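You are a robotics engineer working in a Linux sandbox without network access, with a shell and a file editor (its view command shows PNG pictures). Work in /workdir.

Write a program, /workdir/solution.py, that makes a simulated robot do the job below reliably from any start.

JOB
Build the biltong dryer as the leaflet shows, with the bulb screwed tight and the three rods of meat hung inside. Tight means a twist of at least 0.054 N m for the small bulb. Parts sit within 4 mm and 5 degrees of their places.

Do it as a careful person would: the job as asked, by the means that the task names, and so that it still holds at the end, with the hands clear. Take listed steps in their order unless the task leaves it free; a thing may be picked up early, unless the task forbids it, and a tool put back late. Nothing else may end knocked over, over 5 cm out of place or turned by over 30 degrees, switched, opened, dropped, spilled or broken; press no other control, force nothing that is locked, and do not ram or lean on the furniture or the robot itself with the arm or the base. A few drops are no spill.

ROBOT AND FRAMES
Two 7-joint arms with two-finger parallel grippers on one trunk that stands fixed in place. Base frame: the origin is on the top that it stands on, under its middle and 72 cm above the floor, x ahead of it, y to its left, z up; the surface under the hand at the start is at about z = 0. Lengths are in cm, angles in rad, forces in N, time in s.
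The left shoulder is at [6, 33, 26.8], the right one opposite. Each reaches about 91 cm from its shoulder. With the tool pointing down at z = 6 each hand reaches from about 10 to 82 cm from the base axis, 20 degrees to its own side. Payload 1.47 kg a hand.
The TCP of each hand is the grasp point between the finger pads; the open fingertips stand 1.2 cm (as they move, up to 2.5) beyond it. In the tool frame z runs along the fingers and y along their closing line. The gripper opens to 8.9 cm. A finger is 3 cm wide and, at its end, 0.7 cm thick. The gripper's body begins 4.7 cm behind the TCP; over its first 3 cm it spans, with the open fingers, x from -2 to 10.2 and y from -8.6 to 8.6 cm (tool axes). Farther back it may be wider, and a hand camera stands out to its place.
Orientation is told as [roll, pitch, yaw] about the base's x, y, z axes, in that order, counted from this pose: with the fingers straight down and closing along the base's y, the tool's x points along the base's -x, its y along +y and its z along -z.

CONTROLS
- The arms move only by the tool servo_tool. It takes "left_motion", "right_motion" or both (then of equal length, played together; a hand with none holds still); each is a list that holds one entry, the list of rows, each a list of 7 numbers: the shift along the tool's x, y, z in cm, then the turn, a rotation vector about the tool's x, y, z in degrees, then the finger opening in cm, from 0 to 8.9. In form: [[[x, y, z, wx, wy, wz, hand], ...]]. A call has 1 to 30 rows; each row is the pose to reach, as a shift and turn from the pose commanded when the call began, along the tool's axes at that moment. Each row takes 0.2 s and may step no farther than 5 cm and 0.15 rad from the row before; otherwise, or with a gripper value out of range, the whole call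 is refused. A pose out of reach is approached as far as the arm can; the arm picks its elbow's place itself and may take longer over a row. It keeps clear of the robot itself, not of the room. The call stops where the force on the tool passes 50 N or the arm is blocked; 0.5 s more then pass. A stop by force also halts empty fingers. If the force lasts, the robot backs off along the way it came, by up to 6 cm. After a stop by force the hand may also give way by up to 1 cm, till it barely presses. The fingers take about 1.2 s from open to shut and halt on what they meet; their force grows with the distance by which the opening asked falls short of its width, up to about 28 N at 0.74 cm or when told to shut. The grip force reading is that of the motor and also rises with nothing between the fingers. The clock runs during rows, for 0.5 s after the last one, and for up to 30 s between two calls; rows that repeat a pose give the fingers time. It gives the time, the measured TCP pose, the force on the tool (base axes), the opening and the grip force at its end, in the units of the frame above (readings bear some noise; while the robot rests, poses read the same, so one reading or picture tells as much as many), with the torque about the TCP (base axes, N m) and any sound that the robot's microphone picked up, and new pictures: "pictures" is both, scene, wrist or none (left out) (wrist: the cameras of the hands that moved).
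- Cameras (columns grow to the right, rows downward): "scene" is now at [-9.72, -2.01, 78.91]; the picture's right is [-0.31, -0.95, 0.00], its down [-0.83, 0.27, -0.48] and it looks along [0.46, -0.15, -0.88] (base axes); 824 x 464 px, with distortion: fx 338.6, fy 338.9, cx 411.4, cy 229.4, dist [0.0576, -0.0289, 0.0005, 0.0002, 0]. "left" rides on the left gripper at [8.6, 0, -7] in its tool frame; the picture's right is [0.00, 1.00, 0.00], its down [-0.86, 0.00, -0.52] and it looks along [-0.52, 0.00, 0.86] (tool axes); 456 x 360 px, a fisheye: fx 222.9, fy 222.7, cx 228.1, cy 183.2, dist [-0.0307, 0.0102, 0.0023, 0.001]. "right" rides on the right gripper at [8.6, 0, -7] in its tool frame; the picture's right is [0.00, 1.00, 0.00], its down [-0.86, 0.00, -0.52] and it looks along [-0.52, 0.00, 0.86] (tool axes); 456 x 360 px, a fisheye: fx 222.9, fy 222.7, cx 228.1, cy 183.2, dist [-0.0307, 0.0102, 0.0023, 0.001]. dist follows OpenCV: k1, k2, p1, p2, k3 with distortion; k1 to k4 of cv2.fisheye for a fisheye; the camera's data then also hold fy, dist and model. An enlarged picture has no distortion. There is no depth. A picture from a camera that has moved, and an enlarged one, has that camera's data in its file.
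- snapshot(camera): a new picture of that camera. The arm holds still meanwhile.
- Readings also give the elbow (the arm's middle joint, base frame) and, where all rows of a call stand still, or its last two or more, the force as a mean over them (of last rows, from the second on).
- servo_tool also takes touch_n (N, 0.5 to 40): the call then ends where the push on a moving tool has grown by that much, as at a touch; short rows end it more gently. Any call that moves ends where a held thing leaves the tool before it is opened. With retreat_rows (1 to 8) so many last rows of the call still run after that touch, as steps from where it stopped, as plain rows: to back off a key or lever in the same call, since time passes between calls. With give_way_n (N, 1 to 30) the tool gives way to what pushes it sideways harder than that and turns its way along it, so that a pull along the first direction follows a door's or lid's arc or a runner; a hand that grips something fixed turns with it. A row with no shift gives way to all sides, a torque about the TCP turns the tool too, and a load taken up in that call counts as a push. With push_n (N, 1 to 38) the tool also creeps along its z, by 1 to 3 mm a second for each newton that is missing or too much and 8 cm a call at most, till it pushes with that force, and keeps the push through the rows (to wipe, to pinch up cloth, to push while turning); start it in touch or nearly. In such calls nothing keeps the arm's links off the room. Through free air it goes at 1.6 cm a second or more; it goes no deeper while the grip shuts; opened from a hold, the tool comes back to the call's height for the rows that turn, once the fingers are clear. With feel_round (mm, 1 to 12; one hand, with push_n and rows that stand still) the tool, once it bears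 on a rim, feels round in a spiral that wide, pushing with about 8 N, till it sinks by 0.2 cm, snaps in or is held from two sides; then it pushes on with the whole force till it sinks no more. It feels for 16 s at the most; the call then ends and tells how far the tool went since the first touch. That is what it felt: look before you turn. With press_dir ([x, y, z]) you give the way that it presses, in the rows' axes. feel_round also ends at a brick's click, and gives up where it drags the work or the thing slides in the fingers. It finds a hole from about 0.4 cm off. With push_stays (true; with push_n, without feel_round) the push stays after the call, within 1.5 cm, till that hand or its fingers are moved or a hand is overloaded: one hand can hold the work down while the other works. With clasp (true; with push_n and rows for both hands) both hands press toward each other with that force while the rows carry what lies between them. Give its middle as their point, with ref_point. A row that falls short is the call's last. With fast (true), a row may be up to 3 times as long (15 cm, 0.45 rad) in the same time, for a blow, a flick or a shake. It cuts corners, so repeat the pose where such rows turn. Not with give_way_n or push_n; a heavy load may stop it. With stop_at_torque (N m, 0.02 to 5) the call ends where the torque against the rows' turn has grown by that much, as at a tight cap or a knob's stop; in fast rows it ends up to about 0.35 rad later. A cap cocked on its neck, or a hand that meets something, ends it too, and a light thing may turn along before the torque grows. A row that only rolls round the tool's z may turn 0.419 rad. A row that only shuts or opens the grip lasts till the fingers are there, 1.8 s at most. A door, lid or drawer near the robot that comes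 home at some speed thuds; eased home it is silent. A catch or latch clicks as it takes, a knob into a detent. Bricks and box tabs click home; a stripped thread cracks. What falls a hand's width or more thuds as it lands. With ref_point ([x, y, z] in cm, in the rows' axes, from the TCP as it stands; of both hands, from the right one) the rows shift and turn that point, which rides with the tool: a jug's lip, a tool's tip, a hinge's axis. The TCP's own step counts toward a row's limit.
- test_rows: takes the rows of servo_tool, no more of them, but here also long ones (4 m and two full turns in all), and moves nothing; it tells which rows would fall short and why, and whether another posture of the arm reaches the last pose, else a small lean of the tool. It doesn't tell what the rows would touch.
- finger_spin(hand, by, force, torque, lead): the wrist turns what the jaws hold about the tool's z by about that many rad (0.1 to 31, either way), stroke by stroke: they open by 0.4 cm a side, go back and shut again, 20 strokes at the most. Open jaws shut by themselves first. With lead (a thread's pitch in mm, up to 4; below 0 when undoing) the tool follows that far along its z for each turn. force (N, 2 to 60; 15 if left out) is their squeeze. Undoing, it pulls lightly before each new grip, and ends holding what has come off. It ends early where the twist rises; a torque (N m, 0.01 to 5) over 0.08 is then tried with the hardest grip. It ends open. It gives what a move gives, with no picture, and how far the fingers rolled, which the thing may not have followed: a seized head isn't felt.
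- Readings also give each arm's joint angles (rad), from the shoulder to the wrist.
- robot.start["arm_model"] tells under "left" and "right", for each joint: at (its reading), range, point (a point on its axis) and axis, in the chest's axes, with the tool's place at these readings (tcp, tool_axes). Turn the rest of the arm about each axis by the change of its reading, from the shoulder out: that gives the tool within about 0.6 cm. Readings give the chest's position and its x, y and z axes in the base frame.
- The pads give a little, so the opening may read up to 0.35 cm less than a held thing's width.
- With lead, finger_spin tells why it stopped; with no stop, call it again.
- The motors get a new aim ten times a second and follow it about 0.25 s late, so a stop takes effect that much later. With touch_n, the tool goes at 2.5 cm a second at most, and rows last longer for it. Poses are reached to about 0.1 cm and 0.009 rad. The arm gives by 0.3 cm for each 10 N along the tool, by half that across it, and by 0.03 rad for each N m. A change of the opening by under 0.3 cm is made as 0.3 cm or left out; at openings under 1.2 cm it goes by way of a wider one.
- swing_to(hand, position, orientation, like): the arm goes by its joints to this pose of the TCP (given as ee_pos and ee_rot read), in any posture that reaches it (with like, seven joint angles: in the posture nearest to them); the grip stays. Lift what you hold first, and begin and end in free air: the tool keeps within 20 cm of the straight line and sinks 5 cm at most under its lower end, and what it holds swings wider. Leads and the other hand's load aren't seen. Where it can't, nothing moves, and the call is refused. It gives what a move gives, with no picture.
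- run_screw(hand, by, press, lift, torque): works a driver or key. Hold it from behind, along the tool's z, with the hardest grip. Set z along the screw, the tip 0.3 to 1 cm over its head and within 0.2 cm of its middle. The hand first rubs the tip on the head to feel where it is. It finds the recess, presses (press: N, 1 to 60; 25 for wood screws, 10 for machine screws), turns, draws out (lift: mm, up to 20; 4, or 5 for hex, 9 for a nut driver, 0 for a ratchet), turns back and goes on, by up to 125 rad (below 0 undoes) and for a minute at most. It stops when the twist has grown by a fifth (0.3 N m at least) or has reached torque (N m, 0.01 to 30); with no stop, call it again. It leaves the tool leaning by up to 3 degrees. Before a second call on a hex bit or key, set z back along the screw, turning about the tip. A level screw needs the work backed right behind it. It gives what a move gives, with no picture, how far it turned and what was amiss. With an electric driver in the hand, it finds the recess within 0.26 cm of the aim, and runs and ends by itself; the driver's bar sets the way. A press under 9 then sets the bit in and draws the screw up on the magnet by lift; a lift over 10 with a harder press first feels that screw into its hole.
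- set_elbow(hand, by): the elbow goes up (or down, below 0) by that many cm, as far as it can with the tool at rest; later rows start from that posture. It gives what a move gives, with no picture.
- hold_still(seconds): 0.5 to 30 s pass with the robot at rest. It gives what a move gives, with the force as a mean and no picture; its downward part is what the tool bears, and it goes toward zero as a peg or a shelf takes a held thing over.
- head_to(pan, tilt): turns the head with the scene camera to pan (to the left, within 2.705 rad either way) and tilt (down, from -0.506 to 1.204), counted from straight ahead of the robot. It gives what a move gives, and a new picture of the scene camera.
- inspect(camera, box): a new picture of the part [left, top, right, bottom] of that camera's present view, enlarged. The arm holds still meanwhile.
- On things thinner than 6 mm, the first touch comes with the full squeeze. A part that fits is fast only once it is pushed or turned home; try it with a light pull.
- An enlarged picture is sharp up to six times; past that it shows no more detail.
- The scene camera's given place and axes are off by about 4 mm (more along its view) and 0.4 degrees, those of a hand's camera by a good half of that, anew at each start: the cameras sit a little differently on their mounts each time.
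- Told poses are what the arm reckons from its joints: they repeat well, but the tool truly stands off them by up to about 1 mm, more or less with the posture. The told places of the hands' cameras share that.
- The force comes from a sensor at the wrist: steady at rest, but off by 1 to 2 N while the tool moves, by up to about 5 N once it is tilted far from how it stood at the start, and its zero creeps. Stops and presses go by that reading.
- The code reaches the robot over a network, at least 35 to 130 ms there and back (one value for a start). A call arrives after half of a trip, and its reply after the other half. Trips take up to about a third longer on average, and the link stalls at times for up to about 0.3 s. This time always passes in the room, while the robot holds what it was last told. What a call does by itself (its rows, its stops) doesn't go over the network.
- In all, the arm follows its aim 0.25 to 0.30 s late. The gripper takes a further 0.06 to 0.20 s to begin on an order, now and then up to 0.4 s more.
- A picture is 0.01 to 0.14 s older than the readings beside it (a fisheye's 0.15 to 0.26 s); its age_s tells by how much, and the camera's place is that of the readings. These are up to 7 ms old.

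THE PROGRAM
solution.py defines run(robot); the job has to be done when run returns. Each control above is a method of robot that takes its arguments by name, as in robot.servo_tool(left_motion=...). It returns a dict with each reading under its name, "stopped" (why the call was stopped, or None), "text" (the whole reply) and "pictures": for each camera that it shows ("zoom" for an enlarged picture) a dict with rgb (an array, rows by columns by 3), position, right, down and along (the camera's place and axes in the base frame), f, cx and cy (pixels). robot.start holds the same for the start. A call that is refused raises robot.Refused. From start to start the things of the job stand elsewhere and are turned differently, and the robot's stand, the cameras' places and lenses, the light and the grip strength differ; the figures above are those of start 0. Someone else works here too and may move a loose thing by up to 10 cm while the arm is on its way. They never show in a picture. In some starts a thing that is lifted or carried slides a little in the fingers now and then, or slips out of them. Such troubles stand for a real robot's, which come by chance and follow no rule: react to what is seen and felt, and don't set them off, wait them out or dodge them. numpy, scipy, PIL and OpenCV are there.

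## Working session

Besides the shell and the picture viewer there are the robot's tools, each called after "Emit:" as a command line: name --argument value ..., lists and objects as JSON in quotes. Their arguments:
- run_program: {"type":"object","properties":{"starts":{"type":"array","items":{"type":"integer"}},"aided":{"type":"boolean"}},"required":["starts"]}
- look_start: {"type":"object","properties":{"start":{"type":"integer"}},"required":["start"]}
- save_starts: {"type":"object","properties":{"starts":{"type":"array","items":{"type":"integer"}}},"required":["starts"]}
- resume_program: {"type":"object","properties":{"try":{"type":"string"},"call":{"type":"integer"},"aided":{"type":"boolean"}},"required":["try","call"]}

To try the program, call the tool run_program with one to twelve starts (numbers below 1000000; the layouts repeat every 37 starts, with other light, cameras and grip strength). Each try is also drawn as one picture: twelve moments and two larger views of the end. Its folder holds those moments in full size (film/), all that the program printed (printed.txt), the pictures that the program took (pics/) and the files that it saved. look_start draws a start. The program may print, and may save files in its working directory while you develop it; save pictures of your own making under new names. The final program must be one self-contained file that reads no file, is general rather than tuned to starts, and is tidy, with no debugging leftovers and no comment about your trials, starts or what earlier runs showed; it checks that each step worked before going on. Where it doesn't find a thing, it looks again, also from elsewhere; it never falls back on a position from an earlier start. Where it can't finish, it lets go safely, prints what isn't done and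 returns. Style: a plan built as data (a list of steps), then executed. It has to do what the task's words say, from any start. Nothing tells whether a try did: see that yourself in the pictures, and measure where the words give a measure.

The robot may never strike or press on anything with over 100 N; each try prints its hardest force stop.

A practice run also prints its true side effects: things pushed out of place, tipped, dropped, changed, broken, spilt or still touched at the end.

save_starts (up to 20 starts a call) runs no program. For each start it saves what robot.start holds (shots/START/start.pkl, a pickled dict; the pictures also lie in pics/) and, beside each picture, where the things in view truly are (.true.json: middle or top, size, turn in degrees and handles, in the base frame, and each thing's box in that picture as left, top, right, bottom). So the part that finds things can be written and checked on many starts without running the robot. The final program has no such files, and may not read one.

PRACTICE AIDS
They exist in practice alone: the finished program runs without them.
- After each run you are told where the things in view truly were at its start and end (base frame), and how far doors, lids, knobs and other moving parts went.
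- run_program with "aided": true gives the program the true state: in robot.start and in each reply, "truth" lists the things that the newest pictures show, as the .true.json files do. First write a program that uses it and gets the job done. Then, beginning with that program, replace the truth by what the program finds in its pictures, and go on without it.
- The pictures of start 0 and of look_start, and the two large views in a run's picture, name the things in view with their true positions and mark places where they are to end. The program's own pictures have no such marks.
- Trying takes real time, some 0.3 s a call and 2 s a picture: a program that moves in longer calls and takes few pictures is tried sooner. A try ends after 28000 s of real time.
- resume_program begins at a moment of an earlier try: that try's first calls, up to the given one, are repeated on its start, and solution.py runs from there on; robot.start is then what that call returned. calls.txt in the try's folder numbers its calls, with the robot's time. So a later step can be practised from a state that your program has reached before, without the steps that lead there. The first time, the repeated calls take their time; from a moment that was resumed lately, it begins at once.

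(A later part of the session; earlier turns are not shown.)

```bash
cd /workdir && cat src/60_build.py src/90_run.py
```

```text
# ---------------------------------------------------------------- building

HOVER = 8.0
TOUCH = 4.0
SURE, LIKELY = 0.45, 0.3
HELD = (0.5, 0.04, 0.5, 0.01, 0.1, 0.01)
STEADY = (0.05, 0.05, 0.02, 0.001, 0.001, 0.003)
ATTEMPTS = 8
NUDGES = ((0, 0), (0, 0), (0, 0.15), (0, -0.15), (0.1, 0), (-0.1, 0), (0.12, 0.15), (-0.12, -0.15), (0.12, -0.15), (-0.12, 0.15),
          (0, 0.3), (0, -0.3), (0.22, 0), (-0.22, 0))


@dataclass
class Move:
    """grip is the tool's pose in the thing's axes; likeness is how the thing is to be turned in its place."""
    step: Step
    thing: Thing
    hand: Hand
    hold: Hold
    grip: np.ndarray
    likeness: np.ndarray = None
    origin: np.ndarray = None

    @property
    def taking(self):
        return self.thing.pose @ self.grip

    @property
    def hover(self):
        return self.taking @ shift(z=-HOVER)

    def bulk(self):
        """Points of the hand and its load, in the tool's axes."""
        return np.vstack([gripper_skin(self.hold.width), apply(inverse(self.grip), self.thing.shape.skin)])


class Builder(Bench):
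    def __init__(self, robot):
        super().__init__(robot)
        self.carried = None

    def goal(self, step):
        """The part's place, as the thing that takes it really stands."""
        return self.all(step.host)[0].pose @ step.place

    def nearest_first(self, thing):
        return sorted(self.hands, key=lambda hand: hand.outward * (self.base.pose[1, 3] - thing.pose[1, 3]))

    def options(self, step, thing, hand):
        """The hand's ways to take the thing and to put it in, the easiest and roomiest first."""
        hold = UNDERSIDES[thing.kind] if upside_down(thing.pose) else HOLDS[thing.kind]
        goal, obstacles, known = shift(z=step.short) @ self.goal(step), self.obstacles(hand, thing), {}

        def cost(pose, opening):
            key = (opening, *pose.round(2).ravel())
            if key not in known:
                known[key] = hand.strain(pose)
                over = [moved for back in (1, 3, 5, HOVER) for moved in (pose @ shift(z=-back), shift(z=back) @ pose)]
                for poses, weight in (([pose], 0.7), (over, 1.5)):
                    if known[key] < math.inf:
                        gap = clearance(gripper_skin(opening), poses, obstacles, 1.5)
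                        known[key] += weight * (1.5 - gap) ** 2 if gap > -0.1 else math.inf
            return known[key]

        rated = []
        for own_cost, grip in hold.grips:
            taking = thing.pose @ grip
            own_cost += sum(np.linalg.norm(difference(grip, tried) * (1, 1, 1, 4, 4, 4)) < 2 for tried in thing.tried_grips)
            if cost(taking, hold.opening) < math.inf:
                ends = [(goal @ likeness @ grip, likeness) for likeness in thing.kind.likenesses()]
                costs = [(cost(end, hold.release) + 0.05 * abs(hand.polar(end)[3] - hand.polar(taking)[3]), likeness)
                         for end, likeness in ends]
                placing_cost, likeness = min(costs, key=lambda entry: entry[0])
                rated.append((own_cost + cost(taking, hold.opening) + placing_cost, Move(step, thing, hand, hold, grip, likeness)))
        return [move for rating, move in sorted(rated, key=lambda entry: entry[0]) if rating < math.inf]

    def above(self, move, height):
        """The tool's pose that holds the part so high over its place."""
        return shift(z=height) @ self.goal(move.step) @ move.likeness @ move.grip

    def height(self, move):
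        return (move.hand.pose @ inverse(move.grip))[2, 3] - self.goal(move.step)[2, 3]

    def choose(self, step, thing):
        """A move that the arm can make from beginning to end."""
        for hand in [self.other(self.carried.hand)] if self.carried else self.nearest_first(thing):
            if not self.carried:
                self.park(self.other(hand))
            if hand.wound:
                self.park(hand)
            for move in self.options(step, thing, hand)[:40]:
                coming = next(self.ways(hand, move.hover, gripper_skin(move.hold.opening), self.obstacles(hand)), None)
                goings = self.routes(hand, move.taking, self.above(move, step.entry + 1.2), move.bulk(), self.obstacles(hand, thing))
                if coming and any(hand.reaches([*coming, *going, self.above(move, 0)]) for going in goings):
                    return move
                print('   option refused', hand.side, bool(coming), where(move.taking @ inverse(DOWN)))  #DBG
        raise GiveUp(f'neither hand can take the {thing.kind.name} to its place')

    def examine(self, thing, pictures, span, starts=()):
        """Fits the thing and its riders to close pictures, also from other starts. Returns the fit's support."""
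        fits = []
        for start in (thing.pose, *starts):
            seen = thing.whole()
            seen.suppose(start)
            fits.append((locate(seen, pictures, (span, span, 0, 0, 0, 0), self.scenery(*thing.group)), seen.pose))
        share, pose = max(fits, key=lambda fit: fit[0])
        print('   examine', thing.kind.name, ' '.join('%.2f' % f[0] for f in fits), where(thing.pose), '->', where(pose), pictures[-1].number)  #DBG
        if share > LIKELY:
            thing.move_to(pose)
        return share

    def close_up(self, camera, *things):
        return self.take(camera, np.vstack([shifted for thing in things for shifted in (thing.corners - 1.0, thing.corners + 1.0)]))

    def find_again(self, thing):
        """Looks for a thing that is not where it was: round about, and all over if that fails or keeps misleading.
        A thing that has been in the fingers may have fallen over, and a round one may have rolled far."""
        (x, y), hand = thing.pose[:2, 3], self.nearest_first(thing)[0]
        pictures = [self.take(hand.camera), self.take(self.scene)]
        safe_height, self.safe_height = self.safe_height, max(self.safe_height, OVER_PARTS)
        self.park(self.other(hand))
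        for bearing in np.array([0, 2, -2, 1, -1, 3, -3, 4]) * PI / 4:
            view = hand.viewpoint((x, y, 0), bearing, 1.2, 41)
            if len(pictures) < 5 and hand.strain(view) < math.inf and self.visit(hand, view):
                pictures.append(self.take(hand.camera))
        self.park(hand)
        pictures.append(self.take(self.scene))
        attitudes = thing.kind.attitudes() if thing.handled else ()
        thing.searches += 1
        if not (thing.searches % 3 and self.seek(thing, pictures, ((x - 18, x + 18), (y - 18, y + 18)), attitudes)):
            pictures = self.tour(FIRST_VIEWS + MORE_VIEWS)[1] + pictures
            if not self.seek(thing, pictures, TABLE, () if thing.kind.turns else attitudes):
                raise GiveUp(f'the {thing.kind.name} is nowhere to be seen')
        self.safe_height = safe_height

    def close_in(self, move, sure):
        """Goes from over the thing down to it, looking on the way. Returns whether it stayed there and nothing was met."""
        hand, thing = move.hand, move.thing
        own, scene = self.close_up(hand.camera, thing), self.close_up(self.scene, thing.holder or thing)
        scene.slack = Estimate(np.eye(4), SLACK)
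        if thing.holder:
            share = min(self.examine(thing.holder, [self.take(hand.camera), scene], 1.0), self.examine(thing, [own], 0.3))
        else:
            x, y = (thing.pose @ thing.kind.top)[:2, 3]
            floors = (0, MAT) if thing.pose[2, 2] > 0.7 else ()
            share = self.examine(thing, [scene, own], 1.0, [shift(x, y, z) @ turn(z=heading(thing.pose)) for z in floors])
        if share < sure or not hand.line(move.taking @ shift(z=-4.5), 0.5, touch_n=TOUCH):
            return False
        near = self.close_up(hand.camera, thing)
        self.examine(thing, [own, near], 0.3)
        print('   near %.2f' % support(thing, [near], self.scenery(thing))[0])  #DBG
        return support(thing, [near], self.scenery(thing))[0] > LIKELY and hand.line(move.taking, 0.5, touch_n=TOUCH)

    def pick_up(self, step, thing):
        sure = LIKELY if thing.lost else SURE
        move = self.choose(step, thing)
        hand, hold = move.hand, move.hold
        thing.tried_grips.append(move.grip)
        print('  take', hand.side, where(move.taking @ inverse(DOWN)), 'put', where(self.above(move, 0) @ inverse(DOWN)))  #DBG
        hand.opening, thing.lost = hold.opening, True
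        if not self.visit(hand, move.hover):
            raise Mishap('the hand was stopped on its way')
        trouble = 'was not where it had been'
        if self.close_in(move, sure):
            hand.grip(0.0)
            thing.handled = True
            say(hand, '   gripped')  #DBG
            seen = self.examine(copy.copy(thing), [self.close_up(hand.camera, thing)], 0.5) > LIKELY
            if seen and -0.25 < hand.width - hold.width < 0.35:
                move.origin, thing.lost, self.carried = thing.pose, False, move
                return move
            hand.grip(hold.opening)
        elif self.met_bottom(move):
            thing.pose, thing.lost, trouble = thing.pose @ thing.kind.flip, False, 'lies upside down'
        say(hand, '   failed')  #DBG
        hand.line(hand.aim @ shift(z=-5))
        raise Mishap(f'the {thing.kind.name} {trouble}')

    def met_bottom(self, move):
        """Whether a finger that was to go into a fallen dish has been stopped at the height of its rim."""
        return (move.hold is HOLDS[DISH] and move.thing.handled and not self.carried and bool(move.hand.reply['stopped'])
                and 1.1 < distance(move.hand.pose, move.taking) < 2.7)

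    def turn_over(self, step, thing):
        """One hand takes the thing by its underside and holds it out sideways; the other takes it from there."""
        sideways = shift(*HANDOVER) @ turn(x=self.nearest_first(thing)[0].outward * PI / 2)
        offer = self.pick_up(Step('hold it out', thing.kind, inverse(self.base.pose) @ sideways, 0, 0), thing)
        if not self.carry_to(offer, self.above(offer, 0)):
            raise Mishap('the way to the other hand was blocked')
        move = self.pick_up(step, thing)
        move.origin = offer.origin @ thing.kind.flip
        offer.hand.grip(offer.hold.release)
        offer.hand.line(offer.hand.aim @ shift(z=-HOVER), 1.0)
        self.park(offer.hand)
        return move

    def track(self, move):
        """Notes where the load has got to, and that it is still in the fingers."""
        hand, thing = move.hand, move.thing
        thing.pose = hand.pose @ inverse(move.grip)
        if hand.width < max(0.4 * move.hold.width, move.hold.width - 0.5):
            print('SLIP', thing.kind.name, where(thing.pose), hand.reply['time_s'])  #DBG
            thing.lost, self.carried = np.linalg.norm(thing.pose[:2, 3] - move.origin[:2, 3]) > 4, None
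            thing.pose = upright(shift(z=-thing.pose[2, 3]) @ thing.pose) if thing.lost else move.origin
            thing.ride(None)
            raise Mishap(f'the {thing.kind.name} slipped from the fingers')

    def carry(self, move, goal, step, **options):
        """Moves the hand with its load straight to the goal, or as far as it gets."""
        move.hand.line(goal, step, **options)
        if move.hand.reply['stopped']: say(move.hand, '   stop')  #DBG
        self.track(move)

    def carry_to(self, move, goal):
        """Takes the load round whatever is in the way. Returns whether it got there."""
        arrived = self.travel(move.hand, goal, move.bulk(), self.obstacles(move.hand, move.thing))
        self.track(move)
        return arrived

    def bring(self, move, height, nudge=(0, 0), step=1.0):
        self.carry(move, shift(*self.base.pose[:2, :2] @ nudge) @ self.above(move, height), step, touch_n=TOUCH)

    def watch(self, *things):
        """Close pictures of the things from all three cameras."""
        pictures = [self.close_up(camera, *things) for camera in (*(hand.camera for hand in self.hands), self.scene)]
        for picture in pictures:
            picture.slack = Estimate(np.eye(4), SLACK)
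        return pictures

    def follow_base(self, pictures):
        """Fits the dryer, as far as it is built, to the pictures. Returns whether it is still about where it was."""
        rest = self.scenery(*self.base.group)
        for spans in ((0.6, 0.6, 0, 0, 0, 0), (2.5, 2.5, 0, 0, 0, 0.2)):
            dryer = self.base.whole()
            share = locate(dryer, pictures, spans, rest, 2, 4)
            print('   base %.2f' % share, where(dryer.pose))  #DBG
            if share > SURE + 0.1:
                break
        if share > SURE:
            self.base.move_to(dryer.pose)
        return share > SURE

    def sight(self, move):
        """Measures where the dryer stands and how the part sits in the fingers."""
        hand, thing = move.hand, move.thing
        pictures = self.watch(thing, *self.base.group)
        if not self.follow_base(pictures):
            self.base.lost = True
            raise Mishap('the base was not where it had been')
        for spans in ((1.0, 0, 1.6, 0, 0.2, 0), (2.5, 0, 2.5, 0, 0.5, 0)):
            held = Body(Shape(), hand.pose, HELD)
            held.shape.include(thing.shape, inverse(move.grip))
            share = locate(held, pictures, spans, self.scenery(thing))
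            if share > SURE:
                break
        if share < LIKELY:
            raise Mishap(f'the {thing.kind.name} sits wrongly in the fingers')
        dryer = self.base.whole()
        dryer.doubt(STEADY)
        adjust([held, dryer], pictures, self.scenery(thing, *self.base.group))
        self.base.move_to(dryer.pose)
        print('   sight', where(self.base.pose), 'held %.2f' % share, difference(hand.pose, held.pose), ['%.2f' % support(held, [p], self.scenery(thing))[0] for p in pictures], pictures[0].number)  #DBG
        thing.pose = held.pose @ inverse(move.grip)
        move.grip = inverse(thing.pose) @ hand.pose
        if not thing.kind.turns:
            move.likeness = turn(z=heading(thing.pose) - heading(self.goal(move.step)))

    def put_in(self, move):
        step, hand = move.step, move.hand
        if not self.carry_to(move, self.above(move, step.entry + 1.2)):
            raise Mishap('the way to the dryer was blocked')
        move.thing.ride(None)
        self.sight(move)
        if step.entry > step.mouth + 2:
            self.bring(move, step.entry + 0.5)
            self.bring(move, step.mouth + 1.2)
            self.sight(move)
        for nudge in NUDGES:
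            self.bring(move, step.mouth + 0.5, nudge)
            self.bring(move, -0.3, nudge, 0.25)
            print('   lowered to %.2f' % self.height(move), nudge)  #DBG
            if self.height(move) < step.play:
                return
            self.carry(move, shift(z=max(1.0, step.mouth + 1.0 - self.height(move))) @ hand.aim, 1.0)
            self.sight(move)
        raise Mishap(f'the {move.thing.kind.name} does not go in')

    def screw(self, move):
        """Turns the bulb about a turn at a time, setting the hand back on its axis in between."""
        hand = move.hand
        hand.grip(move.hold.release)
        self.carried = None
        spot = apply(self.goal(move.step), (0, 0, self.height(move) + 3.0))
        hand.line(pinch(spot, move.hold.width, heading(hand.aim @ inverse(DOWN))))
        hand.follow(hand.sweep(hand.aim, pinch(spot, move.hold.width, hand.polar(hand.aim)[0] + PI)))
        for _ in range(12):
            hand.raise_elbow()
            hand.line(tool_pose((*spot[:2], hand.aim[2, 3]), heading(hand.aim @ inverse(DOWN))))
            hand.read(self.robot.finger_spin(hand=hand.side, by=6.0, torque=move.step.twist, lead=2.8))
            hand.aim = hand.pose
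            print('   spin', hand.reply['stopped'], hand.reply['fingers rolled'], where(hand.pose @ inverse(DOWN)), hand.joints, hand.reply['time_s'])  #DBG
            if 'torque asked for' in (hand.reply['stopped'] or '') and hand.reply['fingers rolled'] < 0.3:
                return
        self.let_go(move)
        raise GiveUp('the bulb does not get tight')

    def let_go(self, move):
        hand = move.hand
        hand.grip(move.hold.release)
        self.carried = None
        hand.line(hand.aim @ shift(z=-4), 1.0)
        hand.line(shift(z=5) @ hand.aim)

    def put_back(self):
        """Sets what a hand still holds down where it came from, or failing that on what lies under it."""
        move = self.carried
        back = self.carry_to(move, shift(z=3) @ move.origin @ move.grip)
        self.carry(move, shift(z=-3 if back else -move.thing.corners[:, 2].min()) @ move.hand.aim, 0.5, touch_n=TOUCH)
        self.let_go(move)

    def sits(self, step, thing, sure):
        """Looks whether the part sits in its place."""
        pictures = self.watch(thing)
        self.follow_base(pictures)
        goal = thing.kind.nearest_alike(self.goal(step), thing.pose)
        last, thing.pose = thing.pose, goal
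        thing.lost = self.examine(thing, pictures, 0.5, [last]) < sure
        error = difference(goal, thing.pose)
        print('   placed', error)  #DBG
        if thing.lost:
            thing.pose = last
        elif np.linalg.norm(error[:3]) < 0.38 and error[2] < 0.26 and np.linalg.norm(error[3:5]) < 0.04:
            thing.pose = goal if step.snug else thing.pose
            return True
        return False

    def attempt(self, step, thing):
        """Clears up after the last attempt, if any, and puts the part in unless a second look shows that it is in."""
        if self.carried:
            self.put_back()
        if self.base.lost:
            self.find_again(self.base)
            self.base.lost = False
        if thing.lost:
            self.find_again(thing.holder or thing)
        if distance(thing.pose, self.goal(step)) < 2:
            for hand in self.hands:
                self.park(hand)
            if self.sits(step, thing, SURE):
                return
        move = self.turn_over(step, thing) if upside_down(thing.pose) else self.pick_up(step, thing)
        self.put_in(move)
        if step.twist:
            self.screw(move)
        self.let_go(move)
        if not self.sits(step, thing, LIKELY):
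            raise Mishap(f'the {thing.kind.name} does not sit in its place')

    def perform(self, step):
        thing = next((thing for thing in self.all(step.kind) if not thing.built), None)
        if not thing:
            raise GiveUp(f'the {step.kind.name} is nowhere to be seen')
        for _ in range(ATTEMPTS):
            try:
                self.attempt(step, thing)
            except Mishap as mishap:
                print(f'{step.name}: {mishap}')
            else:
                thing.built = True
                thing.ride(self.base)
                return
        raise GiveUp('too many attempts have failed')

    def stand_back(self):
        """Empties the hands and takes them out of the way."""
        for action in [self.put_back] * bool(self.carried) + [functools.partial(self.park, hand) for hand in self.hands]:
            try:
                action()
            except (GiveUp, Mishap, self.robot.Refused) as trouble:
                print(trouble)


def run(robot):
    builder, steps = Builder(robot), list(PLAN)
    try:
        builder.survey()
        while steps:
            builder.perform(steps[0])
            steps.pop(0)
        print('The dryer is built.')
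    except (GiveUp, robot.Refused) as reason:
        print(f'Stopped because {reason}. Not done: {"; ".join(step.name for step in steps)}.')
    builder.stand_back()
```

```bash
cd /workdir && cat src/00_head.py src/10_poses.py src/20_shapes.py src/25_gripper.py src/27_kit.py
```

```text
"""Builds the biltong dryer. Lengths are in cm, angles in rad, forces in N."""
import copy
import functools
import itertools
import math
from dataclasses import dataclass

import cv2
import numpy as np
from scipy import ndimage
from scipy.spatial import ConvexHull
from scipy.spatial.transform import Rotation

PI = math.pi
ROW_TURN = 0.14
OPEN = 8.9
PIXEL_ORIGIN = 0.25
FAINT_EDGE = 3.0
CLEAR_EDGE = 14.0


# ---------------------------------------------------------------- poses

def make_pose(position=(0, 0, 0), rotation=None):
    pose = np.eye(4)
    pose[:3, 3] = position
    if rotation is not None:
        pose[:3, :3] = rotation
    return pose


def shift(x=0.0, y=0.0, z=0.0):
    return make_pose((x, y, z))


def turn(x=0.0, y=0.0, z=0.0):
    return make_pose(rotation=Rotation.from_rotvec((x, y, z)).as_matrix())


def inverse(pose):
    return np.linalg.inv(pose)


def apply(pose, points):
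    return np.asarray(points, float) @ pose[:3, :3].T + pose[:3, 3]


def rotvec(pose):
    return Rotation.from_matrix(pose[:3, :3]).as_rotvec()


def nudged(pose, change):
    """The pose shifted by change[:3] and turned by change[3:], in its own axes."""
    return pose @ shift(*change[:3]) @ turn(*change[3:])


def difference(start, end):
    """The change that nudges start into end."""
    relative = inverse(start) @ end
    return np.r_[relative[:3, 3], rotvec(relative)]


def heading(pose):
    return math.atan2(pose[1, 0] - pose[0, 1], pose[0, 0] + pose[1, 1])


def tilt(pose):  #DBG
    return math.acos(np.clip(pose[2, 2], -1, 1))  #DBG
def tipped(pose):
    return pose[2, 2] < math.cos(0.1)


def upside_down(pose):
    return pose[2, 2] < -0.3


def upright(pose):
    return shift(*pose[:3, 3]) @ turn(z=heading(pose))


def wrap(angle):
    return (angle + PI) % (2 * PI) - PI


def unit(vectors):
    vectors = np.asarray(vectors, float)
    return vectors / np.maximum(np.linalg.norm(vectors, axis=-1, keepdims=True), 1e-9)


def distance(a, b):
    return float(np.linalg.norm(a[:3, 3] - b[:3, 3]))


DOWN = make_pose(rotation=np.diag([-1.0, 1.0, -1.0]))


def tool_pose(position, yaw=0.0, lean=0.0):
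    """Fingers down, turned by yaw, then leant about the closing line (above 0 the camera's side rises)."""
    return shift(*position) @ turn(z=yaw) @ turn(y=lean) @ DOWN


def straight(start, end, step):
    """Poses along the straight way from start to end, at most step cm apart."""
    change = difference(start, end)
    count = max(1, math.ceil(max(np.linalg.norm(change[:3]) / step, np.linalg.norm(change[3:]) / ROW_TURN)))
    return [nudged(start, change * (k + 1) / count) for k in range(count)]


# ---------------------------------------------------------------- shapes

SIDEWAYS, INWARD, AWAY, DOWNWARD = (1, 0), (-1, 1), (-1, 0.15), (0, -1)
WOOD, GREY, BLUE = (-0.5, -0.06), (-0.1, 0.06), (0.0, 0.4)


class Solid:
    """A convex lump, for hiding edges and for keeping clear."""

    def __init__(self, corners, glass=False):
        self.glass = glass
        hull = ConvexHull(np.asarray(corners, float))
        self.planes = np.unique(hull.equations.round(5), axis=0)
        self.corners = hull.points[hull.vertices]
        self.facets = hull.points[hull.simplices]
        self.middle = (hull.min_bound + hull.max_bound) / 2
        self.radius = float(np.linalg.norm(hull.points - self.middle, axis=1).max())

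    def gap(self, points):
        return (points @ self.planes[:, :3].T + self.planes[:, 3]).max(axis=-1)

    def hides(self, points, eye):
        at_points = points @ self.planes[:, :3].T + self.planes[:, 3] + 0.02
        at_eye = self.planes[:, :3] @ eye + self.planes[:, 3] + 0.02
        slope = at_eye - at_points
        crossing = -at_points / np.where(np.abs(slope) < 1e-9, 1e-9, slope)
        enters = np.where(slope < 0, crossing, 0).max(axis=1)
        leaves = np.where(slope >= 0, crossing, 1).min(axis=1)
        return (np.maximum(enters, 0) < np.minimum(leaves, 1)) & (at_eye.max() > 0)

    def skin(self, spacing=1.0):
        points = []
        for a, b, c in self.facets:
            count = math.ceil(max(map(np.linalg.norm, (b - a, c - a, c - b))) / (0.6 * spacing))
            steps = np.array([(i, j) for i in range(count + 1) for j in range(count + 1 - i)]) / count
            points.append(a + steps @ np.array([b - a, c - a]))
        points = np.vstack([self.corners] + points)
        return points[np.unique((points / spacing).round(), axis=0, return_index=True)[1]]


def rectangle(half_x, half_y, z, x=0.0, y=0.0, corner=0.0):
    """The corners of a level rectangle, anticlockwise, rounded off if asked."""
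    points = []
    for quarter, (side_x, side_y) in enumerate(((1, 1), (-1, 1), (-1, -1), (1, -1))):
        for angle in (quarter + np.linspace(0, 1, 4 if corner else 1)) * PI / 2:
            points.append((x + side_x * (half_x - corner) + corner * math.cos(angle),
                           y + side_y * (half_y - corner) + corner * math.sin(angle), z))
    return points


def circle(radius, z, count=24):
    return [(radius * math.cos(a), radius * math.sin(a), z) for a in np.arange(count) * 2 * PI / count]


def block(half_x, half_y, low, high, x=0.0, y=0.0, glass=False):
    return Solid(rectangle(half_x, half_y, low, x, y) + rectangle(half_x, half_y, high, x, y), glass)


class Shape:
    """A part's edges in short pieces, its round surfaces and its solids, in the part's own axes."""

    def __init__(self, piece=0.8):
        self.piece = piece
        self.pieces = np.zeros((0, 9))
        self.cones = []
        self.solids = []
        self.patches = []

    def cut(self, start, end):
        count = max(1, round(np.linalg.norm(np.subtract(end, start)) / self.piece))
        half = np.subtract(end, start) / count / 2
        return np.array([np.r_[start + half * (2 * k + 1), half] for k in range(count)])

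    def line(self, start, end, facing=(0, 0, 0)):
        """An edge; with facing, it shows only from that side."""
        self.pieces = np.vstack([self.pieces, [np.r_[row, unit(facing)] for row in self.cut(start, end)]])

    def loop(self, points, facing=None):
        """A closed edge; facing is (outward, upward) for a level, anticlockwise one."""
        for start, end in zip(points, points[1:] + points[:1]):
            outward = unit(np.cross(np.subtract(end, start), (0, 0, 1)))
            self.line(start, end, facing[0] * outward + (0, 0, facing[1]) if facing else (0, 0, 0))

    def ring(self, radius, z, facing=None):
        self.loop(circle(radius * 1.008, z, 24 if radius > 1 else 12), facing)

    def box(self, half_x, half_y, low, high, x=0.0, y=0.0):
        lower, upper = rectangle(half_x, half_y, low, x, y), rectangle(half_x, half_y, high, x, y)
        self.loop(lower, SIDEWAYS)
        self.loop(upper)
        for start, end in zip(lower, upper):
            self.line(start, end)
        self.solids.append(Solid(lower + upper))

    def lathe(self, *profile, frame=np.eye(4)):
        """A convex round body about the frame's z, from (radius, z) pairs."""
        self.cones += [(frame, *pair) for pair in zip(profile, profile[1:])]
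        self.solids.append(Solid(apply(frame, [point for radius, z in profile for point in circle(radius, z, 20)])))

    def paint(self, tint, points):
        """Points of the upper side whose colour lies in that range from warm to cool."""
        self.patches += [(tint, point) for point in points]

    def include(self, other, pose):
        pieces = (other.pieces.reshape(-1, 3) @ pose[:3, :3].T).reshape(-1, 9)
        self.pieces = np.vstack([self.pieces, pieces + np.r_[pose[:3, 3], np.zeros(6)]])
        self.cones += [(pose @ frame, *ends) for frame, *ends in other.cones]
        self.patches += [(tint, apply(pose, point)) for tint, point in other.patches]
        self.solids += [Solid(apply(pose, solid.corners), solid.glass) for solid in other.solids]

    def edges(self, eye):
        """Middles and half spans of the pieces and outlines that face an eye."""
        facing = self.pieces[:, 6:]
        shows = ((unit(eye - self.pieces[:, :3]) * facing).sum(axis=1) > 0.12) | ~facing.any(axis=1)
        found = [self.pieces[shows, :6]]
        for frame, (r0, z0), (r1, z1) in self.cones:
            x, y, z = apply(inverse(frame), eye)
            cosine = (r0 + (r1 - r0) * (z - z0) / (z1 - z0)) / max(math.hypot(x, y), 1e-6)
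            for side in (-1, 1) if abs(cosine) < 1 else ():
                spoke = frame @ turn(z=math.atan2(y, x) + side * math.acos(cosine))
                found.append(self.cut(*apply(spoke, [(r0, 0, z0), (r1, 0, z1)])))
        found = np.vstack(found)
        return found[:, :3], found[:, 3:]

    def skin(self):
        return np.vstack([solid.skin() for solid in self.solids])

    def corners(self):
        return np.vstack([solid.corners for solid in self.solids])

def prism(half_x, outline):
    """A solid from an outline in y and z."""
    return Solid([(x, y, z) for x in (-half_x, half_x) for y, z in outline])


def finger_reach(opening):
    """How far the fingertips stand beyond the TCP."""
    return math.sqrt(5.5 ** 2 - (opening / 2 - 0.9) ** 2) - 3.0


@functools.cache
def gripper_solids(opening):
    """The two pads, then the rest of the hand, in the tool's axes."""
    pad, tip = opening / 2, finger_reach(opening)
    solids = [prism(1.55, [(side * (pad + y), tip + z) for y, z in ((0, 0), (0.7, 0), (0.8, -3.8), (0, -3.8))])
              for side in (-1, 1)]
    for side in (-1, 1):
        rib = ((0.7, -0.6), (1.2, -1.3), (1.8, -3.7), (3.3, -5.8), (0.7, -5.8))
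        elbow = ((pad + 0.5, tip - 4.2), (pad + 3.3, tip - 5.8), (pad + 4.1, tip - 7.6), (4.0, -10.0), (1.5, -7.6))
        solids += [prism(0.8, [(side * (pad + y), tip + z) for y, z in rib]), prism(1.5, [(side * y, z) for y, z in elbow])]
    solids.append(Solid(rectangle(2.2, 3.5, -4.7) + rectangle(2.6, 5.5, -8) + rectangle(3.8, 5.5, -15, corner=2)))
    solids.append(block(1.15, 1.5, -11.9, -8.1, x=-4.55))
    solids.append(block(1.6, 1.6, -9.6, -5.6, x=9.0))
    solids.append(block(3.5, 1.6, -13, -9, x=6.5))
    solids.append(Solid(circle(5, -15, 12) + circle(5.5, -28, 12)))
    return solids


@functools.cache
def gripper_skin(opening):
    solids = gripper_solids(opening)
    return np.vstack([solid.skin(0.5) for solid in solids[:3] + solids[4:5]] + [solid.skin(1.2) for solid in solids[3:]])


def clearance(points, poses, obstacles, enough=3.0, too_little=0.0):
    """The least gap between points that ride through the poses and the obstacles, up to enough."""
    least = enough
    for pose in poses:
        moved = apply(pose, points)
        low, high = moved.min(axis=0), moved.max(axis=0)
        for place, solid, bounds in obstacles:
            if (bounds[0] - least < high).all() and (bounds[1] + least > low).all():
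                near = moved[((moved > bounds[0] - least) & (moved < bounds[1] + least)).all(axis=1)]
                if len(near):
                    least = min(least, solid.gap(apply(place, near)).min())
        if least < too_little:
            break
    return least


def as_obstacles(placed):
    corners = [apply(pose, solid.corners) for pose, solid in placed]
    return [(inverse(pose), solid, (points.min(axis=0), points.max(axis=0))) for (pose, solid), points in zip(placed, corners)]

# ---------------------------------------------------------------- the kit's parts, each standing on z = 0

MAT = 0.7
DECK = 2.4
POCKET_Y, SLOT_Y, GROOVE, NOTCH = 6.8, 11.51, 5.5, 3.2
BOARD_TOP, NOTCH_DEPTH = 14.8, 1.4


def base_shape():
    shape = Shape(1.0)
    shape.box(7.58, 13.4, 0.1, DECK)
    shape.solids = [block(7.58, 13.4, 0, DECK - 0.25)]
    for side in (-1, 1):
        for y, half_x, half_y in ((POCKET_Y, 4.575, 2.875), (SLOT_Y, 6.55, 0.635)):
            shape.loop(rectangle(half_x + 0.2, half_y + 0.2, DECK, y=side * y))
            shape.loop(rectangle(half_x, half_y, DECK - 0.22, y=side * y), INWARD)
    shape.lathe((2.22, DECK), (2.22, 2.8), (2.08, 3.0))
    shape.lathe((1.3, 3.0), (1.3, 4.4))
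    for radius, z, facing in ((2.22, DECK, SIDEWAYS), (2.22, 2.8, None), (1.3, 4.4, None), (0.84, 4.4, None)):
        shape.ring(radius, z, facing)
    shape.paint(WOOD, rectangle(6, 2, DECK))
    shape.paint(GREY, circle(1.6, DECK + 0.6, 4))
    return shape


def bulb_shape():
    shape = Shape(0.4)
    shape.lathe((0.25, 0), (0.68, 0.3), (0.68, 1.35))
    shape.lathe((0.88, 1.35), (1.28, 2.05), (1.28, 3.85), (0.63, 4.9))
    for radius, z, facing in ((1.28, 2.05, SIDEWAYS), (1.28, 3.85, AWAY), (0.63, 4.9, (-1, -0.3))):
        shape.ring(radius, z, facing)
    shape.paint(GREY, circle(0.7, 4.0, 4))
    return shape


def guard_shape():
    shape = Shape(0.7)
    shape.lathe((2.57, 0), (2.57, 6.1), (2.28, 6.6))
    for radius, z, facing in ((2.57, 0.1, SIDEWAYS), (2.57, 1.2, SIDEWAYS), (2.57, 5.62, SIDEWAYS), (2.28, 6.6, None)):
        shape.ring(radius, z, facing)
    shape.paint(GREY, circle(1.5, 6.6, 6))
    return shape


def dish_shape():
    shape = Shape(0.8)
    shape.loop(rectangle(4.3, 2.6, 0, corner=0.6), (-1, -0.3))
    shape.loop(rectangle(4.5, 2.8, 0.4, corner=0.78), SIDEWAYS)
    shape.loop(rectangle(4.5, 2.8, 2.6, corner=0.78))
    shape.loop(rectangle(4.3, 2.6, 2.6, corner=0.58))
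    shape.paint(GREY, rectangle(3.5, 1.8, 2.6) + rectangle(1.2, 1.8, 2.6))
    shape.solids = [block(4.3, 2.6, 0, 0.2), block(4.3, 2.6, 0.2, 2.6, glass=True)]
    for side in (-1, 1):
        shape.solids += [block(4.2, 0.1, 0, 2.6, y=side * 2.7), block(0.1, 2.5, 0, 2.6, x=side * 4.4)]
    return shape


def board_shape():
    """Its grooves face -x."""
    shape, top, seat = Shape(0.7), BOARD_TOP, BOARD_TOP - NOTCH_DEPTH
    for side in (-1, 1):
        inner, near, far, end = (side * y for y in (NOTCH + 0.74, GROOVE - 0.185, GROOVE + 0.185, 6.48))
        shape.loop([(0.6, inner, top), (0.6, end, top), (-0.6, end, top), (-0.6, far, top), (-0.06, far, top),
                    (-0.06, near, top), (-0.6, near, top), (-0.6, inner, top)])
        shape.loop(rectangle(0.6, NOTCH / 2 - 0.74, top, y=side * NOTCH / 2))
        shape.solids += [block(0.6, NOTCH / 2 - 0.74, seat, top, y=side * NOTCH / 2),
                         block(0.6, abs(end - inner) / 2, seat, top, y=(end + inner) / 2)]
        for y in (near, far):
            shape.line((-0.6, y, 0), (-0.6, y, top), (-1, 0, 0))
        x = side * 0.6
        for y in (-6.48, 6.48):
            shape.line((x, y, 0), (x, y, top))
        for y in (-NOTCH, 0, NOTCH):
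            notch = [(x, y + across, z) for across, z in ((-0.74, top), (-0.46, top - 0.45), (-0.46, seat),
                                                          (0.46, seat), (0.46, top - 0.45), (0.74, top))]
            for start, stop in zip(notch, notch[1:]):
                shape.line(start, stop, (side, 0, 0))
    shape.loop(rectangle(0.6, 6.48, 0), SIDEWAYS)
    shape.solids.append(block(0.6, 6.48, 0, seat))
    shape.paint(WOOD, [(0, y, top) for y in (-4.8, -1.6, 1.6, 4.8)])
    return shape


def pane_shape():
    shape = Shape(1.0)
    shape.box(0.4, 10.66, 11.92, 13.4)
    for side in (-1, 1):
        for y, half in ((10.66, 0.4), (11.35, 0.15)):
            for x in np.linspace(-half, half, 5)[:-1]:
                shape.line((x, side * y, 13.4), (x + half / 2, side * y, 13.4))
        for x in (-0.15, 0.15):
            shape.line((x, side * 11.35, 0), (x, side * 11.35, 13.4), (0, side, 0))
        shape.line((0, side * 11.35, 0), (0, side * 11.35, 13.4), (0, -side, 0))
    shape.line((0, -11.35, 0), (0, 11.35, 0), (0, 0, 1))
    shape.paint(WOOD, [(0, y, 13.4) for y in (-9, -3, 3, 9)])
    shape.solids.append(block(0.15, 11.35, 0, 13.4, glass=True))
    return shape


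ROD_AXIS = 9.6


def rod_shape():
    shape, frame = Shape(1.0), shift(z=ROD_AXIS) @ turn(x=PI / 2)
    shape.lathe((0.4, -12), (0.4, 12), frame=frame)
    for side in (-1, 1):
        for radius, y in ((0.4, 12), (0.5, 8.4), (0.5, 5.3)):
            shape.loop(list(apply(frame, circle(radius, side * y, 8))))
        shape.solids += [block(0.45, 0.95, 0, 8.0, y=side * y) for y in (5.3, 8.4)]
    shape.paint(GREY, [(0, y, ROD_AXIS) for y in (-9, -3, 3, 9)])
    return shape


def lid_shape():
    shape = Shape(1.0)
    shape.box(7.4, 13.0, 0, 1.6)
    shape.lathe((2.75, 1.6), (2.75, 3.2))
    for radius, z, facing in ((2.75, 1.6, SIDEWAYS), (2.75, 3.2, None), (2.33, 3.2, None)):
        shape.ring(radius, z, facing)
    shape.paint(WOOD, rectangle(6, 11, 1.6) + rectangle(5, 4, 1.6))
    shape.paint((-0.1, 0.4), circle(2.2, 3.2, 8))
    return shape


def fan_shape():
    shape = Shape(0.7)
    shape.lathe((2.15, 0), (2.15, 1.35))
    shape.lathe((2.79, 1.35), (2.79, 2.85), (2.6, 3.0))
    for radius, z, facing in ((2.15, 0, SIDEWAYS), (2.15, 0, DOWNWARD), (2.79, 1.35, SIDEWAYS), (2.79, 1.35, DOWNWARD),
                              (2.79, 2.82, AWAY)):
        shape.ring(radius, z, facing)
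    for radius in (2.42, 1.83, 1.4, 0.96, 0.57):
        shape.ring(radius, 3.0)
    shape.paint((-0.1, 0.15), circle(1.5, 3.0, 6))
    return shape


def rack_shape():
    shape = Shape(1.5)
    shape.box(16.2, 13.8, 0, MAT - 0.15)
    shape.box(8.45, 12.6, MAT - 0.15, 3.05, x=7.9)
    shape.solids.append(block(1.2, 1.2, MAT, 2.1, x=-4.4, y=-4.0))
    shape.paint(BLUE, rectangle(6, 12, MAT, x=-8) + rectangle(2, 6, MAT, x=-8) + rectangle(5, 10, 3.1, x=8))
    return shape


def stand_shape():
    shape = Shape(1.5)
    shape.box(16.25, 13.75, 0, MAT - 0.1, x=-0.15)
    for side in (-1, 1):
        shape.box(6.15, 0.6, MAT - 0.1, 14.05, x=9.15, y=side * SLOT_Y)
    shape.paint(BLUE, rectangle(2.1, SLOT_Y, 14.2, x=9.2) + rectangle(5, 1.5, MAT, x=9.2) + rectangle(6, 9, MAT, x=-4))
    return shape


def leaflet_shape():
    shape = Shape(2.0)
    face = [(-9.6, 21.1, 0.2), (-9.6, -21.1, 0.2), (5.7, -21.1, 26.5), (5.7, 21.1, 26.5)]
    shape.loop(face)
    shape.paint(GREY, [(0.58 * z - 9.6, y, z) for z in (2, 13, 24) for y in range(-19, 20, 4)])
    shape.solids.append(Solid(face + rectangle(9.6, 21.1, 0)))
    return shape
```

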